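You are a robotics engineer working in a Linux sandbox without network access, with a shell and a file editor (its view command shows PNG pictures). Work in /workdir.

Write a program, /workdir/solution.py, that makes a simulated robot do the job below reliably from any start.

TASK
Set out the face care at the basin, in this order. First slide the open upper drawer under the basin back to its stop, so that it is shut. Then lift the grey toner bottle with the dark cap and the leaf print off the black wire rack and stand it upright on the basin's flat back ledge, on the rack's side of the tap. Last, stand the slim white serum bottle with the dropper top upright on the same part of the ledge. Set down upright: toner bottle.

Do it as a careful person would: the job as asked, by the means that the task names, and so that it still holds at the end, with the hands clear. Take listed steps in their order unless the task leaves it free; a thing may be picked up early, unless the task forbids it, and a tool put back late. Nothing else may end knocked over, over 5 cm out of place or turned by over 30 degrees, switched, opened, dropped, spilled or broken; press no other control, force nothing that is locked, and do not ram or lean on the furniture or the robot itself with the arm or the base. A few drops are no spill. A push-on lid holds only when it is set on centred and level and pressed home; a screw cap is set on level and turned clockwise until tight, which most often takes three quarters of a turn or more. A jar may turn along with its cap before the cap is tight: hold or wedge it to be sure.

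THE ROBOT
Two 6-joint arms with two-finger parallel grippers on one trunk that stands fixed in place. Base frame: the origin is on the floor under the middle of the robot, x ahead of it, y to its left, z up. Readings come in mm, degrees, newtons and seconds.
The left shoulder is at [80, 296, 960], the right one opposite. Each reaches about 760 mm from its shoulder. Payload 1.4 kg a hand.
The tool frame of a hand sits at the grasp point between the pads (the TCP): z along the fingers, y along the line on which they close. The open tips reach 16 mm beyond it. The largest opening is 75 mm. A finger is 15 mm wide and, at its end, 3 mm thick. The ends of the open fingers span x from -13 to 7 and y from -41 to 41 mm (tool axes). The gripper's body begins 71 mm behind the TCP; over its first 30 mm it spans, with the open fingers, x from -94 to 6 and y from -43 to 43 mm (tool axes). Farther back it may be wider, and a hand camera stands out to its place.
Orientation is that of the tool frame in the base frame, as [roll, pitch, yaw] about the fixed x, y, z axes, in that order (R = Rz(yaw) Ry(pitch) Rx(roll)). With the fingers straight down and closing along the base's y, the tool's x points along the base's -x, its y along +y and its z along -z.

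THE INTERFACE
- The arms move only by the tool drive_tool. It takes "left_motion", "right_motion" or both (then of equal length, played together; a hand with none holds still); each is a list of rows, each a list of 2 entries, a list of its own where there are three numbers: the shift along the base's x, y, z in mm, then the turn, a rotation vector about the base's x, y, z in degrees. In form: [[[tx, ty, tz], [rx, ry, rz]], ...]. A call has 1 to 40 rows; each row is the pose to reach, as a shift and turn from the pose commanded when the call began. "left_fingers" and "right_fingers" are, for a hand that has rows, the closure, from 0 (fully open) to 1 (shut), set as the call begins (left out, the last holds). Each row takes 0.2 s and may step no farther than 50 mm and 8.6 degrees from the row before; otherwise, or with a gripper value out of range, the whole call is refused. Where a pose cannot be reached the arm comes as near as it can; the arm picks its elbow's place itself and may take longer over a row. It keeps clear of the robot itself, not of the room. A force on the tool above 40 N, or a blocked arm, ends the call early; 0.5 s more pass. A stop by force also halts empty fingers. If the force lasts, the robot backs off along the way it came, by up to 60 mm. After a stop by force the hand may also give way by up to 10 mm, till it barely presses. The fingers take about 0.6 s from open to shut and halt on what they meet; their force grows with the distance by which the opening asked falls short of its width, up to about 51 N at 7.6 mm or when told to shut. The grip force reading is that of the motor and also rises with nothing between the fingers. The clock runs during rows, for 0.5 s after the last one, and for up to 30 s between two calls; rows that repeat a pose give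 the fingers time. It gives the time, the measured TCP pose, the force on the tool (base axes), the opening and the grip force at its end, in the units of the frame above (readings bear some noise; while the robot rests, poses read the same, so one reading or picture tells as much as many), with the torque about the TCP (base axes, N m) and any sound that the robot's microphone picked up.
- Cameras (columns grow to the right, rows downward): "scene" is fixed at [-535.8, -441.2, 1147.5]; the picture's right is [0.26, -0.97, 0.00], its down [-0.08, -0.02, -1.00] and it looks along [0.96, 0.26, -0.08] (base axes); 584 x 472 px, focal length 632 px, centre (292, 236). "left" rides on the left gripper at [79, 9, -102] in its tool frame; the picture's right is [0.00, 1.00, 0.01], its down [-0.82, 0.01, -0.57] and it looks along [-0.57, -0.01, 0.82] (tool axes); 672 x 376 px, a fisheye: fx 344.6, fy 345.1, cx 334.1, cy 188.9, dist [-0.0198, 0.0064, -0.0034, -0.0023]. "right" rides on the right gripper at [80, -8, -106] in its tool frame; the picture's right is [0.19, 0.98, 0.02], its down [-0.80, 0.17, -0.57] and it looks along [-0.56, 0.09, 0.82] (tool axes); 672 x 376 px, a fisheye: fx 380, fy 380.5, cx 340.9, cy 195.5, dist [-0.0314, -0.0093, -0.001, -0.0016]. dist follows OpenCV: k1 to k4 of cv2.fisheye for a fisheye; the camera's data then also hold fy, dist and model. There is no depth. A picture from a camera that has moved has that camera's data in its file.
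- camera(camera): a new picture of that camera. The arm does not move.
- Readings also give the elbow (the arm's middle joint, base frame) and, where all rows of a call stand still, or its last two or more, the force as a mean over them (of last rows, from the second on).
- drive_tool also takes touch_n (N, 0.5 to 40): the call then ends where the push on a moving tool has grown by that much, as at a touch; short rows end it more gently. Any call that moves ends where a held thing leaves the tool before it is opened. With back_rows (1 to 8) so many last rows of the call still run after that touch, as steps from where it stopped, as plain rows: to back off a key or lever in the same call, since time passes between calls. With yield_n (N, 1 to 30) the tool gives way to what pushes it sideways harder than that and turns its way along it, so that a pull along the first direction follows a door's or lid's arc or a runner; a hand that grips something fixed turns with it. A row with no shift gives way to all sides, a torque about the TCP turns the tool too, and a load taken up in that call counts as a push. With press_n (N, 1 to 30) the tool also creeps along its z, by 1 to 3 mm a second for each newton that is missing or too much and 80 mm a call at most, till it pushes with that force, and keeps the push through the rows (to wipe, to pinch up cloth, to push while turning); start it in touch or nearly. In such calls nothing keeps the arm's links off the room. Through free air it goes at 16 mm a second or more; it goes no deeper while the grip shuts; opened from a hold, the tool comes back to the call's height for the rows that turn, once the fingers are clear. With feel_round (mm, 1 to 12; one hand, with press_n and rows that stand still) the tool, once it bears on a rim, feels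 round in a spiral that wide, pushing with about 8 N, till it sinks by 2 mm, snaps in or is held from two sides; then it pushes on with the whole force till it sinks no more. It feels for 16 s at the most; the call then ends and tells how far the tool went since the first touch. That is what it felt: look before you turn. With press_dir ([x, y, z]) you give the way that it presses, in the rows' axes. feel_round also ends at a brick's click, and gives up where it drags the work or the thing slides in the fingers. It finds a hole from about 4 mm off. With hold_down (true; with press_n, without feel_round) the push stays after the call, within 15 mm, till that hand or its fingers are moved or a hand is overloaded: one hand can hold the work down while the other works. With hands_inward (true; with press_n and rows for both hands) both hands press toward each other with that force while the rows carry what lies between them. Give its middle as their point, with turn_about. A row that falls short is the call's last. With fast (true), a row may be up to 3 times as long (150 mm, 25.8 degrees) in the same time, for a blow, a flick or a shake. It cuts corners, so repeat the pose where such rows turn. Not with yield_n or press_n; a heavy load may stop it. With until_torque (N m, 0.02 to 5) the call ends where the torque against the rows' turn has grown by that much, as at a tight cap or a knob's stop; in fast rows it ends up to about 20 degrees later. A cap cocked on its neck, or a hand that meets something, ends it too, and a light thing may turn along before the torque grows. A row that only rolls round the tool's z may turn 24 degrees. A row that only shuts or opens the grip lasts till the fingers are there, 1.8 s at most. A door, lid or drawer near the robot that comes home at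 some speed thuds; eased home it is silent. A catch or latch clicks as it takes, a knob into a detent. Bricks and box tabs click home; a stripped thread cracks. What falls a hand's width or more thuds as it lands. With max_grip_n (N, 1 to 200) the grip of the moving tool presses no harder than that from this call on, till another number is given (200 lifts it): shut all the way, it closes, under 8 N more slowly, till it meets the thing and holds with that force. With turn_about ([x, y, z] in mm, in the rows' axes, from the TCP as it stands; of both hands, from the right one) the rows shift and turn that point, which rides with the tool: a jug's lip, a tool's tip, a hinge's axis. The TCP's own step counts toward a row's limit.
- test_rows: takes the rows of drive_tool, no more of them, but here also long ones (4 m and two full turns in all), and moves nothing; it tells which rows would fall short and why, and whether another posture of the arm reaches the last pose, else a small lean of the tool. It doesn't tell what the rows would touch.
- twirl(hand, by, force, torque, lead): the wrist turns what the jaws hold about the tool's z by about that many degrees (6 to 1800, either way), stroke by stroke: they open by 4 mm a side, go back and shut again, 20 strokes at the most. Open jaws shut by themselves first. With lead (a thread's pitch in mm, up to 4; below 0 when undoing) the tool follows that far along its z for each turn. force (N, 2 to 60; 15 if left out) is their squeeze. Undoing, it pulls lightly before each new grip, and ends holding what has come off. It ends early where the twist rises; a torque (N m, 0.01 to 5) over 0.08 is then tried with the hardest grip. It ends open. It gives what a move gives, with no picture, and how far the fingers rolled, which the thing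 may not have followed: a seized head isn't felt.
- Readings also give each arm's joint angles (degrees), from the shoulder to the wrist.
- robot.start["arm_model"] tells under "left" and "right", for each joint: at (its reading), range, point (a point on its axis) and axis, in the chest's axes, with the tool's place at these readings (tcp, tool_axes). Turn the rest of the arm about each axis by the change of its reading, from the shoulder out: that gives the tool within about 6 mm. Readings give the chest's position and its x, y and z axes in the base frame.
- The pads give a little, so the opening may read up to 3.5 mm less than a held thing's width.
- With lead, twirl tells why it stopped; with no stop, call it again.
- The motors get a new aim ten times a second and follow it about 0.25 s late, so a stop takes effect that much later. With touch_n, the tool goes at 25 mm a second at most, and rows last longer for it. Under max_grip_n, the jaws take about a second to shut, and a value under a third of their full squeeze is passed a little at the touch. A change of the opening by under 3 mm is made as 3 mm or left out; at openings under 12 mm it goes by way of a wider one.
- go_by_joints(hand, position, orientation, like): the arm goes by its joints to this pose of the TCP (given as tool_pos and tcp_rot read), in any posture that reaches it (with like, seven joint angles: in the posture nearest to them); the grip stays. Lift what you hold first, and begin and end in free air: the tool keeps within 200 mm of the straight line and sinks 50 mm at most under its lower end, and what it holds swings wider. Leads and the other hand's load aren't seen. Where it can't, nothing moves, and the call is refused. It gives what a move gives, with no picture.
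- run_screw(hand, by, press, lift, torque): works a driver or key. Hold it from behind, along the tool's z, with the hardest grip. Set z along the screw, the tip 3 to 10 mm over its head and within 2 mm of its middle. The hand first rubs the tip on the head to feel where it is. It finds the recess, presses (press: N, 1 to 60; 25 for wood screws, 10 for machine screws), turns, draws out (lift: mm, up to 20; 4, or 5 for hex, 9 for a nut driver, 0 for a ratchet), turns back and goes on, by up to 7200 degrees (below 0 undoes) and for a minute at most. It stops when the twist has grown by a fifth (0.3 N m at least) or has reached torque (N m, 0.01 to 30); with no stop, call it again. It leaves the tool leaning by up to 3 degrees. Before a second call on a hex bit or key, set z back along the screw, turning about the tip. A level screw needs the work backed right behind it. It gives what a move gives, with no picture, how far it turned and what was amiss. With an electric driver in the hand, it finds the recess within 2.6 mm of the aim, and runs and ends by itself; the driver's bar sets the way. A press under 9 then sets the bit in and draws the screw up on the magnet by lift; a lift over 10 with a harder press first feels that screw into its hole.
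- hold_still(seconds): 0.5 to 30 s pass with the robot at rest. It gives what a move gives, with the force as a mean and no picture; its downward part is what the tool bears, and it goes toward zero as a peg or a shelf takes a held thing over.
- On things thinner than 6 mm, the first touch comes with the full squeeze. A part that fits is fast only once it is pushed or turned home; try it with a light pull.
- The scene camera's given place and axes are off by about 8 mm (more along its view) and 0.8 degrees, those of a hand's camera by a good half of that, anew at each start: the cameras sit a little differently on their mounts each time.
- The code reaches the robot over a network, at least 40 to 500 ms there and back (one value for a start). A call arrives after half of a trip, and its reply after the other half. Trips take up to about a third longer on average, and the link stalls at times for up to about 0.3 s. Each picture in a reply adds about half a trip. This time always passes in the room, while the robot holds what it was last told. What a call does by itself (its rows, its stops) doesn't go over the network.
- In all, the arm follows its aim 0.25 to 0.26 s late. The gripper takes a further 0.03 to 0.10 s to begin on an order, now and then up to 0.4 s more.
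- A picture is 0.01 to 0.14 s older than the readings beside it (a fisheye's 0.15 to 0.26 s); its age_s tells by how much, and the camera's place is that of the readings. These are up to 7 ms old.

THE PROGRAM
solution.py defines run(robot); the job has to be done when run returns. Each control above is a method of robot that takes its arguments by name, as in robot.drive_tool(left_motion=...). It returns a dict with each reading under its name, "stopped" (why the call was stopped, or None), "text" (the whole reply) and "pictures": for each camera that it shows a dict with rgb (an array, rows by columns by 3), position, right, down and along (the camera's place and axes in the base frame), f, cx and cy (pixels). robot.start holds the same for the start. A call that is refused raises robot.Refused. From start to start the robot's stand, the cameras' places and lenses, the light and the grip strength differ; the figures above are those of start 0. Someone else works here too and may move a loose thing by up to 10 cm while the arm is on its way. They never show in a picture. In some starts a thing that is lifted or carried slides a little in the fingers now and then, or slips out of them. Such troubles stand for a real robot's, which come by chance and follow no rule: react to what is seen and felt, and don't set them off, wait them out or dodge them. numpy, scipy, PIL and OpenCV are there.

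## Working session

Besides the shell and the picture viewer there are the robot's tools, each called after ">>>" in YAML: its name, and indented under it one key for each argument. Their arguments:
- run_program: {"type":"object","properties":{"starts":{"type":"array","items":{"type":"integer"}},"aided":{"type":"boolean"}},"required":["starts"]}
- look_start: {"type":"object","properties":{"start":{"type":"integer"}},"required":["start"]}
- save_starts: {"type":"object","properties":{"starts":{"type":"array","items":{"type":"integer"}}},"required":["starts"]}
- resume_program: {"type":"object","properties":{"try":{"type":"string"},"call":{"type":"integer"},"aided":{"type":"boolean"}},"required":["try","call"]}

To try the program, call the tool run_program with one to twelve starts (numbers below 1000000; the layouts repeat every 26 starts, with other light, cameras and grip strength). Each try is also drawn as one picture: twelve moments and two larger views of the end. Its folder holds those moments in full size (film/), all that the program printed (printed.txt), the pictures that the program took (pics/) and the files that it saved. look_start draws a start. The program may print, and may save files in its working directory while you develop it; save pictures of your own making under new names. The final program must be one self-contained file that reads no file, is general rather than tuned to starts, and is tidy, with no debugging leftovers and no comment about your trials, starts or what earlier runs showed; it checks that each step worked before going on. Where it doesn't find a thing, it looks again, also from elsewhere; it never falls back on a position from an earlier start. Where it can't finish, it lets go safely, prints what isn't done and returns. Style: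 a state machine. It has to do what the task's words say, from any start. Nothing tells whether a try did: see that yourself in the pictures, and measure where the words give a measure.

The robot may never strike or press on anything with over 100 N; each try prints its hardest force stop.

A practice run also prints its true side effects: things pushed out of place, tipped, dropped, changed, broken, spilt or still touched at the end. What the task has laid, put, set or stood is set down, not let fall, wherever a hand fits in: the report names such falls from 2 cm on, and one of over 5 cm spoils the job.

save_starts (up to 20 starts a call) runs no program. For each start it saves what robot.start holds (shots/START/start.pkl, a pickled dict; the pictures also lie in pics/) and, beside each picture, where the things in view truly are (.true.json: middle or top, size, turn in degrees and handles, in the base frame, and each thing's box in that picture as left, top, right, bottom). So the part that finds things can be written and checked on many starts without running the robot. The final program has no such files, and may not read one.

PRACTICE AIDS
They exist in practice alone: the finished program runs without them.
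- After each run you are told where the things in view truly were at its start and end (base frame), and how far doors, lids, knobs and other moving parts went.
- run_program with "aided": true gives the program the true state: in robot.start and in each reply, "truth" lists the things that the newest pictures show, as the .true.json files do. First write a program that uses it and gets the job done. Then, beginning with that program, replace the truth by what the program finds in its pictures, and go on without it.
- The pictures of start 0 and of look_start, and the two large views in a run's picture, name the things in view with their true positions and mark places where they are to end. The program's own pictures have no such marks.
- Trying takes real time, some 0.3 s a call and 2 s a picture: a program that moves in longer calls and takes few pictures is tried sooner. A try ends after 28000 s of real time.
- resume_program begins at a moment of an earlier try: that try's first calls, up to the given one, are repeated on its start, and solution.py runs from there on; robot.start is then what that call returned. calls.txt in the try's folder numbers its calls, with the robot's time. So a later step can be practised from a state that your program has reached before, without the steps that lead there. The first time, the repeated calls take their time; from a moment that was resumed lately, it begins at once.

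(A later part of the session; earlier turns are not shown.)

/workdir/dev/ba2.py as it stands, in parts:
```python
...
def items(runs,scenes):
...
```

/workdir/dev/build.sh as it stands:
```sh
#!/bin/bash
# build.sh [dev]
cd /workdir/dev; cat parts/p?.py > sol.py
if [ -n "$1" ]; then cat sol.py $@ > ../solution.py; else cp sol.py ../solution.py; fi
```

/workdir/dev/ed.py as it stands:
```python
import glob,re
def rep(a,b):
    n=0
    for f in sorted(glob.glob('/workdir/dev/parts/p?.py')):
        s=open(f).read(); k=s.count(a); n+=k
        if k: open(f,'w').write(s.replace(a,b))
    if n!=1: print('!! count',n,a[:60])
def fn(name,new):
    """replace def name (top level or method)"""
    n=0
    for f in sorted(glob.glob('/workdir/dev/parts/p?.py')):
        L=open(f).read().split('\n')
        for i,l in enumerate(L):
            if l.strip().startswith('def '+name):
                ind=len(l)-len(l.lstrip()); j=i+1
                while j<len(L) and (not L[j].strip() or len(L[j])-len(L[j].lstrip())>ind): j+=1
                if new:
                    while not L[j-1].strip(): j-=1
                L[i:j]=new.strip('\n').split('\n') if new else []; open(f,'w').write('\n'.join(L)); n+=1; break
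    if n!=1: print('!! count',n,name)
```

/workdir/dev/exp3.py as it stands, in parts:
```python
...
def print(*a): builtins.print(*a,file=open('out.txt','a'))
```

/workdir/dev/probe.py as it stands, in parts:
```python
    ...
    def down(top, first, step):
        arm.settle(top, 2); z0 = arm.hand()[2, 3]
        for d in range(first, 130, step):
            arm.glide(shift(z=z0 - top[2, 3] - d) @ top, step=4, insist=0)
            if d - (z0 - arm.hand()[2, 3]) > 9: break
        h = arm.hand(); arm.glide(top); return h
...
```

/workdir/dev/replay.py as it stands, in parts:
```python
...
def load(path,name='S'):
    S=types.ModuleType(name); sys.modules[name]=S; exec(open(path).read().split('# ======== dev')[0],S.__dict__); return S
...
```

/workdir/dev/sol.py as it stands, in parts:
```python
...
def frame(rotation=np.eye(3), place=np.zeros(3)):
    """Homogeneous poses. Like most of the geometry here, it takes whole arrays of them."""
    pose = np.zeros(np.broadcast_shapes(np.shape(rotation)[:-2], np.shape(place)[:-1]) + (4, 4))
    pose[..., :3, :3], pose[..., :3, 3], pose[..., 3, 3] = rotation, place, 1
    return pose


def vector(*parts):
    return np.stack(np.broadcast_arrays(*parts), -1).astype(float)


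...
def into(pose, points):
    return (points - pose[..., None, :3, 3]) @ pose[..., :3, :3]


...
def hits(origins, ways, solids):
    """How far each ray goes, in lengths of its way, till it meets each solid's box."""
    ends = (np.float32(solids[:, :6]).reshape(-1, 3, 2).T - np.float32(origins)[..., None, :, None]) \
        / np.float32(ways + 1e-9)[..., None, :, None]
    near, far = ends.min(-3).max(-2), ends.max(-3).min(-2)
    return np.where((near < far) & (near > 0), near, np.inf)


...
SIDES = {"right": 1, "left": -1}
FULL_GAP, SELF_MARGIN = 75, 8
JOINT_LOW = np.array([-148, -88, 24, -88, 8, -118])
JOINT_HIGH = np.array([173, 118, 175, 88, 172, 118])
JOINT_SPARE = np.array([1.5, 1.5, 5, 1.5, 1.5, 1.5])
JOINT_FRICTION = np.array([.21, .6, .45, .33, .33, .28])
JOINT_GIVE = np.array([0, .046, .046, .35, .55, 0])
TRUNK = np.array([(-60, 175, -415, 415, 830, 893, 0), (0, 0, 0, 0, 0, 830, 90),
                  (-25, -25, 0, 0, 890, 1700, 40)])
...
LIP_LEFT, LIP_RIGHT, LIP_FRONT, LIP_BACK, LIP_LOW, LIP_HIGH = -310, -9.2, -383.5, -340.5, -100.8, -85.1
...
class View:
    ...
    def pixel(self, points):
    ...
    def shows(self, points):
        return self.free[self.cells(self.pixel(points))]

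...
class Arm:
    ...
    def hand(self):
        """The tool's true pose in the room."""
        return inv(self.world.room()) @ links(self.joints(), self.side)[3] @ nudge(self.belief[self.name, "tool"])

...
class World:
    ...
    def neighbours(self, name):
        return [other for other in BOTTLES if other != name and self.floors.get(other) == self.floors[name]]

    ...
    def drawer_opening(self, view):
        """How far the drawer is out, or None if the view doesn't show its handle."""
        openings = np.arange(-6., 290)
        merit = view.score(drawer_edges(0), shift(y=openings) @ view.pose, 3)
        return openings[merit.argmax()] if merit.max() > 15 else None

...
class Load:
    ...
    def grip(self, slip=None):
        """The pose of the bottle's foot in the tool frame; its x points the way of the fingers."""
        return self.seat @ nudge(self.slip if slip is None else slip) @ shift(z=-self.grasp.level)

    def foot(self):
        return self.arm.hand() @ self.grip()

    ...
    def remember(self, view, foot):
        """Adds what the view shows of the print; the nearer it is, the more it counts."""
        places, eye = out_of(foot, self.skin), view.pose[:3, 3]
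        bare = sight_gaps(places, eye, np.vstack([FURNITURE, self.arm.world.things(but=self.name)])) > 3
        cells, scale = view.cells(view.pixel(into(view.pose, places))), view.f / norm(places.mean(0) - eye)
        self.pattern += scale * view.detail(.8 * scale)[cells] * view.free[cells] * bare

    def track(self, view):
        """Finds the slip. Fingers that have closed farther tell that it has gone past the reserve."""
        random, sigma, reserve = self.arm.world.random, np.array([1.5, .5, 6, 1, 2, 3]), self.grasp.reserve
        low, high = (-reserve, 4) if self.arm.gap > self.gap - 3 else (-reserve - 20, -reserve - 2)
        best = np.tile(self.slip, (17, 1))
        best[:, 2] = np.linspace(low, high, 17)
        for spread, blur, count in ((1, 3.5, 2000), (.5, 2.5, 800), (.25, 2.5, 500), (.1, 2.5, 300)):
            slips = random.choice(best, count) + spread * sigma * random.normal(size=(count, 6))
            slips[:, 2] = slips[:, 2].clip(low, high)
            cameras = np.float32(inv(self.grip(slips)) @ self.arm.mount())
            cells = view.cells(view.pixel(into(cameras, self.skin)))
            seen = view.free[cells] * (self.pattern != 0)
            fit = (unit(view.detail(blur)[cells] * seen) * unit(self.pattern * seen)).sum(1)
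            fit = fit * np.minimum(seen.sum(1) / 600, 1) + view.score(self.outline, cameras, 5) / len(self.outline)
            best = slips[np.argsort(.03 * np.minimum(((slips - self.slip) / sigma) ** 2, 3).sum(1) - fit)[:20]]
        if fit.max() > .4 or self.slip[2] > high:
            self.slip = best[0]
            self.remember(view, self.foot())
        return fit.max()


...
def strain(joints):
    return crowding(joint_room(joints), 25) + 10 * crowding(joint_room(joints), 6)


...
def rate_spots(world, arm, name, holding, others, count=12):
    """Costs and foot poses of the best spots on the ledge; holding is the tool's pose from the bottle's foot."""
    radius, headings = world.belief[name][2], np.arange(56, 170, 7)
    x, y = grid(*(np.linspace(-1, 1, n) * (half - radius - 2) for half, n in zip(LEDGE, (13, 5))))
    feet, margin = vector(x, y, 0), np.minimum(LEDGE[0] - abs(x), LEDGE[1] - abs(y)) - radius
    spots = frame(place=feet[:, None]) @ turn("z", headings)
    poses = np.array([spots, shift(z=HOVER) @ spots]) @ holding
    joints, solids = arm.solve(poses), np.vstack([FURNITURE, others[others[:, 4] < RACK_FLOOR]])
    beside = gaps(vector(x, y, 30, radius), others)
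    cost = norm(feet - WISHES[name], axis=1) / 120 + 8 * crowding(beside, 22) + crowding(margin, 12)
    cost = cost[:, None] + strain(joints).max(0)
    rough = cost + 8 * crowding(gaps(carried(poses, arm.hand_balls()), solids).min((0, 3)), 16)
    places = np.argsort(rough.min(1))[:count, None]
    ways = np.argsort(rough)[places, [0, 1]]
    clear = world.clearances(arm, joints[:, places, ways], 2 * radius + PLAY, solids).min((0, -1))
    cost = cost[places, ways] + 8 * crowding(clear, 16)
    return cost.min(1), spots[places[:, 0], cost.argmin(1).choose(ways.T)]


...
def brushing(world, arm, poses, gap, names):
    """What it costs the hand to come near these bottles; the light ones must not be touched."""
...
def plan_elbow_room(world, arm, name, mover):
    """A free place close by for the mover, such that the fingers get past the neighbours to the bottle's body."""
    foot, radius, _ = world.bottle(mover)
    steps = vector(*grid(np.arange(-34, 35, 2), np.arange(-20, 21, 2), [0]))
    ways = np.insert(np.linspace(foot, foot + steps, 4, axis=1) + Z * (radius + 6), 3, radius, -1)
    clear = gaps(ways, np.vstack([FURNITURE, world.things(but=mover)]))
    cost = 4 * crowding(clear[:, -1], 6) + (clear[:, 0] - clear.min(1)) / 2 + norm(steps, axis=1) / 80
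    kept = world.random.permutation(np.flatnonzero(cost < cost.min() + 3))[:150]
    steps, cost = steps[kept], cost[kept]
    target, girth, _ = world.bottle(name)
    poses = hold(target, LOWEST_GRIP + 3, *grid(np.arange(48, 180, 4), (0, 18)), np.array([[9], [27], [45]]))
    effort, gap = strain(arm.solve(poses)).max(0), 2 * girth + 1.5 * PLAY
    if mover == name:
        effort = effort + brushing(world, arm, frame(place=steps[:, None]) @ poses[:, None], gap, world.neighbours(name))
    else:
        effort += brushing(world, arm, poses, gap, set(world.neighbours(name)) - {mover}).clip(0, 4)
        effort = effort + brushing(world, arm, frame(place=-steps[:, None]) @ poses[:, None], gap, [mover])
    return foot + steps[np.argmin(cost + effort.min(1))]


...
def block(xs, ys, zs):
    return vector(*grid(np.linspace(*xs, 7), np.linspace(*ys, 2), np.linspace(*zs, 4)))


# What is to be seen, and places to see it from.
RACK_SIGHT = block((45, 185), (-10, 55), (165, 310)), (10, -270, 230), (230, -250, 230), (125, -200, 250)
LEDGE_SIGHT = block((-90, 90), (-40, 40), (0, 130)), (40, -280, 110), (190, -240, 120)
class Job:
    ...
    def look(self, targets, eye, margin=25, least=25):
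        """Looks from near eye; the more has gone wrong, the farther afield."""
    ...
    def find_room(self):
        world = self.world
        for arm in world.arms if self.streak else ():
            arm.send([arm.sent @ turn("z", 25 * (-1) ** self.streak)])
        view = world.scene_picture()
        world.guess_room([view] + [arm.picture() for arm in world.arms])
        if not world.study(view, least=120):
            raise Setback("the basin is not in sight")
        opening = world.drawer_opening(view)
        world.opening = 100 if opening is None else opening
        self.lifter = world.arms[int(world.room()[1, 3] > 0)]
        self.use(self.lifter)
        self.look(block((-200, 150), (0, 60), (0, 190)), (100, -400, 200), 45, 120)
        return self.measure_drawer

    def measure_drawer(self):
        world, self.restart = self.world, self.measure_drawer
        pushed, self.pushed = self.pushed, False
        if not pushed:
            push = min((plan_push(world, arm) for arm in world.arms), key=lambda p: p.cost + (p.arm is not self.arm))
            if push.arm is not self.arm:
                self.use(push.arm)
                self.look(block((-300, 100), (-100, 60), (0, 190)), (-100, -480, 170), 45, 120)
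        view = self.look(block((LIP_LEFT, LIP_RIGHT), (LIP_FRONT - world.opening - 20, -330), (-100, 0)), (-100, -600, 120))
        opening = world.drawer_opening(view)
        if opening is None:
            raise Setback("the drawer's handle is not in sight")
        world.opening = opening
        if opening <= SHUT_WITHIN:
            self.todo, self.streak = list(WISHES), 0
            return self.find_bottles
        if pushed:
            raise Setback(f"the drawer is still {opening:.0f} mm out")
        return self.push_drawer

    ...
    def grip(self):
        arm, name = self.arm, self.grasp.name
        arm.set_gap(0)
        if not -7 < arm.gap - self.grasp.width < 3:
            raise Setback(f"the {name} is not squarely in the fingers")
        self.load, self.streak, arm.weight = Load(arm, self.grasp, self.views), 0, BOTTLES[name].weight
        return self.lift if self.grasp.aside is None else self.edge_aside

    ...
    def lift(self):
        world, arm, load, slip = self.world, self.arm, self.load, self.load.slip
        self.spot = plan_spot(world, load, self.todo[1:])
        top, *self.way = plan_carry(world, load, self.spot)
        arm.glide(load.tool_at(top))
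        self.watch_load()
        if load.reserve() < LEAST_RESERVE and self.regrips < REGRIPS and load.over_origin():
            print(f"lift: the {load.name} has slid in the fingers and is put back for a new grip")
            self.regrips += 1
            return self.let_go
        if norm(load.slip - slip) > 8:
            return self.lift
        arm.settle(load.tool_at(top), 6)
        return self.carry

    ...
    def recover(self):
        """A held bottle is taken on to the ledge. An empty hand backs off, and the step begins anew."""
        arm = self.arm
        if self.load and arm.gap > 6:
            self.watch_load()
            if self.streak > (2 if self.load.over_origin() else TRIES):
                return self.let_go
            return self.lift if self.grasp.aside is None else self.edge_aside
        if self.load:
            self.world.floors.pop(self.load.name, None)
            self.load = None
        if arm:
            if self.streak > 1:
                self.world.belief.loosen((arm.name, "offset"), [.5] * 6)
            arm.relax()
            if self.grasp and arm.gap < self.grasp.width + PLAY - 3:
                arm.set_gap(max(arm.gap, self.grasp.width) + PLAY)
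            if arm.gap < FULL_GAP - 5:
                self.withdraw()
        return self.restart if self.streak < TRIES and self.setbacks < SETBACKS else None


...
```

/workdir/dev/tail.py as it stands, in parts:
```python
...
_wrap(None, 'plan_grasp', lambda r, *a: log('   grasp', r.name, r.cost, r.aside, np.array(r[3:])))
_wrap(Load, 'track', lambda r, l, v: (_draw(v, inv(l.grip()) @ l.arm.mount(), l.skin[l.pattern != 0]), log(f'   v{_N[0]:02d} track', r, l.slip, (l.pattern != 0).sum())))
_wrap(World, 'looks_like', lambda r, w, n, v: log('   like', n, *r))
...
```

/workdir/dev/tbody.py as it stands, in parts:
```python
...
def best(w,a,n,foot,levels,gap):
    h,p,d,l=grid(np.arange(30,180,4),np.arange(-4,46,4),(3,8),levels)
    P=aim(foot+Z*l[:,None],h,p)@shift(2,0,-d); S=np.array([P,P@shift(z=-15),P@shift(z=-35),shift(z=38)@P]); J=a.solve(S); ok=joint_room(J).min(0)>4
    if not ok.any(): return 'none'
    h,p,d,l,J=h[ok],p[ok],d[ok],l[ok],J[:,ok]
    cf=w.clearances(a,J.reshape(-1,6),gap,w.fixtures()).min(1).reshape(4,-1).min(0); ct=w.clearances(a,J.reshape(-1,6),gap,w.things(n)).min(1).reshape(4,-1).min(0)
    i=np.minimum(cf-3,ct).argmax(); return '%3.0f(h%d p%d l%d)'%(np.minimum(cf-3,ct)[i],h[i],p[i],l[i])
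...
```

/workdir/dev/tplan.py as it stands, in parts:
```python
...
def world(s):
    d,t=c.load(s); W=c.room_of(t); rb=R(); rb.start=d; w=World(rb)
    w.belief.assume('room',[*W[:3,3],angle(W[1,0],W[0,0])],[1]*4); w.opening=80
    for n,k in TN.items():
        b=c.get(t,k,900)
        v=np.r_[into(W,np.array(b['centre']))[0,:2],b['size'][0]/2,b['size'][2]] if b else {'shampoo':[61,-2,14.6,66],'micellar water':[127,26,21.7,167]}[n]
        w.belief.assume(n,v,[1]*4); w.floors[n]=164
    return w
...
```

```bash
cd /workdir/dev && cat > e3.py <<'E'
from ed import *
rep('''        if fit.max() > .4 or self.slip[2] > high:
            self.slip = best[0]
            self.remember(view, self.foot())
        return fit.max()''','''        if fit.max() > .4 or self.slip[2] > high:
            self.remember(view, self.arm.hand() @ self.grip(best[0]))
            if abs(best[0, 2] - self.slip[2]) > LEAST_SLIDE:
                self.slip = best[0]''')
rep('''FULL_GAP, SELF_MARGIN = 75, 8
''','''FULL_GAP, SELF_MARGIN = 75, 8
LEAST_SLIDE = 7                                    # the least that the hand's camera can tell
''')
rep('if norm(load.slip - slip) > 8:','if load.slip is not slip:')
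rep('(half - radius - 2)','(half - radius - 4)')
E
python3 e3.py; sed -i "s/track', r, l.slip/track', 1., l.slip/" tail.py; ./build.sh tail.py; awk 'length>120{print FILENAME": "FNR": "$0}' parts/p?.py
```

```text
parts/p2.py: 43:             cv2.circle(self.free, self.pixel(ball[:3]).astype(int).tolist(), int(self.f * ball[3] / norm(ball[:3])), 0, -1)
parts/p2.py: 47:         return np.tanh((cv2.GaussianBlur(self.grey, (0, 0), blur) - cv2.GaussianBlur(self.grey, (0, 0), 2.5 * blur)) / .06)
parts/p2.py: 122:         ways = ways[self.shows(ways) & np.isinf(hits(self.given[:3, 3], ways @ self.given[:3, :3].T, TRUNK)).all(-1) > 0]
parts/p3.py: 235:             self.belief.loosen((arm.name, "play"), np.array([.12, .2, .2, .25, .15, .15]) * np.sqrt(1 - keep ** 2), keep)
parts/p4.py: 36:         wanted = np.minimum(ends[0] + norm((path - start) * weights, axis=-1), ends[1] + norm((path - goal) * weights, axis=-1))
parts/p4.py: 59:     cost = norm(eyes - eye, axis=1) / 100 + 8 * (1 - arm.window.shows(into(poses @ mount, targets)).mean(1)) + strain(joints)
parts/p4.py: 106:     return np.vstack([vector(0, 0, levels, girths), vector((radius - 3) * np.cos(ways), (radius - 3) * np.sin(ways), 3, 3)])
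parts/p4.py: 206:         effort = effort + brushing(world, arm, frame(place=steps[:, None]) @ poses[:, None], gap, world.neighbours(name))
parts/p5.py: 114:         view = self.look(block((LIP_LEFT, LIP_RIGHT), (LIP_FRONT - world.opening - 20, -330), (-100, 0)), (-100, -600, 120))
```

```bash
cd /workdir/dev && cat > e4.py <<'E'
from ed import *
rep('''            cv2.circle(self.free, self.pixel(ball[:3]).astype(int).tolist(), int(self.f * ball[3] / norm(ball[:3])), 0, -1)''',
'''            middle = self.pixel(ball[:3]).astype(int).tolist()
            cv2.circle(self.free, middle, int(self.f * ball[3] / norm(ball[:3])), 0, -1)''')
rep('''        return np.tanh((cv2.GaussianBlur(self.grey, (0, 0), blur) - cv2.GaussianBlur(self.grey, (0, 0), 2.5 * blur)) / .06)''',
'''        fine, coarse = (cv2.GaussianBlur(self.grey, (0, 0), sigma) for sigma in (blur, 2.5 * blur))
        return np.tanh((fine - coarse) / .06)''')
rep('''        ways = ways[self.shows(ways) & np.isinf(hits(self.given[:3, 3], ways @ self.given[:3, :3].T, TRUNK)).all(-1) > 0]''',
'''        past_trunk = np.isinf(hits(self.given[:3, 3], ways @ self.given[:3, :3].T, TRUNK)).all(-1)
        ways = ways[past_trunk & (self.shows(ways) > 0)]''')
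rep('''np.array([.12, .2, .2, .25, .15, .15]) * np.sqrt''','JOINT_PLAY * np.sqrt')
rep('''JOINT_SPARE = np.array([1.5, 1.5, 5, 1.5, 1.5, 1.5])
JOINT_FRICTION = np.array([.21, .6, .45, .33, .33, .28])
JOINT_GIVE = np.array([0, .046, .046, .35, .55, 0])
''','''JOINT_SPARE = np.array([1.5, 1.5, 5, 1.5, 1.5, 1.5])        # how far an order may go past these
JOINT_PLAY = np.array([.12, .2, .2, .25, .15, .15])         # how a reading's error varies with posture
JOINT_FRICTION = np.array([.21, .6, .45, .33, .33, .28])    # how far a joint trails its order
JOINT_GIVE = np.array([0, .046, .046, .35, .55, 0])         # how far it yields to a load's moment
''')
rep('''LEAST_SLIDE = 7                                    # the least that the hand's camera can tell
''','''LEAST_SLIDE = 7         # the least slide in the fingers that the hand's camera tells surely
''')
rep('''        wanted = np.minimum(ends[0] + norm((path - start) * weights, axis=-1), ends[1] + norm((path - goal) * weights, axis=-1))''',
'''        wanted = np.minimum(*(room + norm((path - end) * weights, axis=-1) for room, end in zip(ends, (start, goal))))''')
rep('''    cost = norm(eyes - eye, axis=1) / 100 + 8 * (1 - arm.window.shows(into(poses @ mount, targets)).mean(1)) + strain(joints)''',
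'''    unseen = 1 - arm.window.shows(into(poses @ mount, targets)).mean(1)
    cost = norm(eyes - eye, axis=1) / 100 + 8 * unseen + strain(joints)''')
rep('''    return np.vstack([vector(0, 0, levels, girths), vector((radius - 3) * np.cos(ways), (radius - 3) * np.sin(ways), 3, 3)])''',
'''    rim = vector((radius - 3) * np.cos(ways), (radius - 3) * np.sin(ways), 3, 3)
    return np.vstack([vector(0, 0, levels, girths), rim])''')
rep('''    if mover == name:
        effort = effort + brushing(world, arm, frame(place=steps[:, None]) @ poses[:, None], gap, world.neighbours(name))
    else:
        effort += brushing(world, arm, poses, gap, set(world.neighbours(name)) - {mover}).clip(0, 4)
''','''    staying = [other for other in world.neighbours(name) if other != mover]
    if mover == name:
        effort = effort + brushing(world, arm, frame(place=steps[:, None]) @ poses[:, None], gap, staying)
    else:
        effort += brushing(world, arm, poses, gap, staying).clip(0, 4)
''')
rep('''        view = self.look(block((LIP_LEFT, LIP_RIGHT), (LIP_FRONT - world.opening - 20, -330), (-100, 0)), (-100, -600, 120))
        opening = world.drawer_opening(view)''','''        handle = block((LIP_LEFT, LIP_RIGHT), (LIP_FRONT - world.opening - 20, -330), (-100, 0))
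        opening = world.drawer_opening(self.look(handle, DRAWER_EYE))''')
rep('''RACK_SIGHT = block(''','''WALL_SIGHT = block((-200, 150), (0, 60), (0, 190)), (100, -400, 200)
BASIN_SIGHT = block((-300, 100), (-100, 60), (0, 190)), (-100, -480, 170)
DRAWER_EYE = (-100, -600, 120)
RACK_SIGHT = block(''')
rep('self.look(block((-200, 150), (0, 60), (0, 190)), (100, -400, 200), 45, 120)','self.look(*WALL_SIGHT, margin=45, least=120)')
rep('self.look(block((-300, 100), (-100, 60), (0, 190)), (-100, -480, 170), 45, 120)','self.look(*BASIN_SIGHT, margin=45, least=120)')
for n,d in dict(find_room="Finds the furniture in the scene picture, then more exactly with the hand nearest to the rack.",
  measure_drawer="Picks the arm for the drawer and sees how far it is out, before a push and after it.",
  push_drawer="Pushes in short steps till the hand gets no farther.",
  find_bottles="Looks at the rack from three sides, and at the ledge too if a bottle is missing.",
  approach="Closes in by stages, and corrects the aim by a picture at each.",
  edge_aside="Makes room for the fingers by moving the held bottle a little within the rack.",
  lift="Lifts the bottle over the rail and looks at it; if it has slid, the way is planned anew.",
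  set_down="Lowers the bottle till the hand lags behind its orders, as it does once the bottle is borne.",
  check_ledge="Sees which bottles stand upright on the ledge.").items():
    rep(f'    def {n}(self):\n',f'    def {n}(self):\n        """{d}"""\n')
rep('''"""A held bottle is taken on to the ledge. An empty hand backs off, and the step begins anew."""''','''"""A held bottle is taken on or, failing that, set down. An empty hand backs off and begins anew."""''')
E
python3 e4.py; ./build.sh tail.py; awk 'length>120{print FILENAME": "FNR": "$0}' parts/p?.py; python3 - <<'E'
import ast,re,builtins
s=open('/workdir/dev/sol.py').read(); t=ast.parse(s)
names=set()
for n in ast.walk(t):
    if isinstance(n,(ast.FunctionDef,ast.ClassDef)): names.add(n.name)
    if isinstance(n,ast.Name) and isinstance(n.ctx,ast.Store): names.add(n.id)
    if isinstance(n,ast.Attribute) and isinstance(n.ctx,ast.Store): names.add(n.attr)
print([n for n in names if len(re.findall(r'\b'+n+r'\b',s))<2])
for f in ast.walk(t):
    if isinstance(f,ast.FunctionDef):
        st={n.id for n in ast.walk(f) if isinstance(n,ast.Name) and isinstance(n.ctx,ast.Store)}|{a.arg for a in f.args.args}
        ld={n.id for n in ast.walk(f) if isinstance(n,ast.Name) and isinstance(n.ctx,ast.Load)}
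        if st-ld-{'_'}: print(f.name,st-ld)
E
```

```text
['__getitem__']
drawer_opening {'self'}
```

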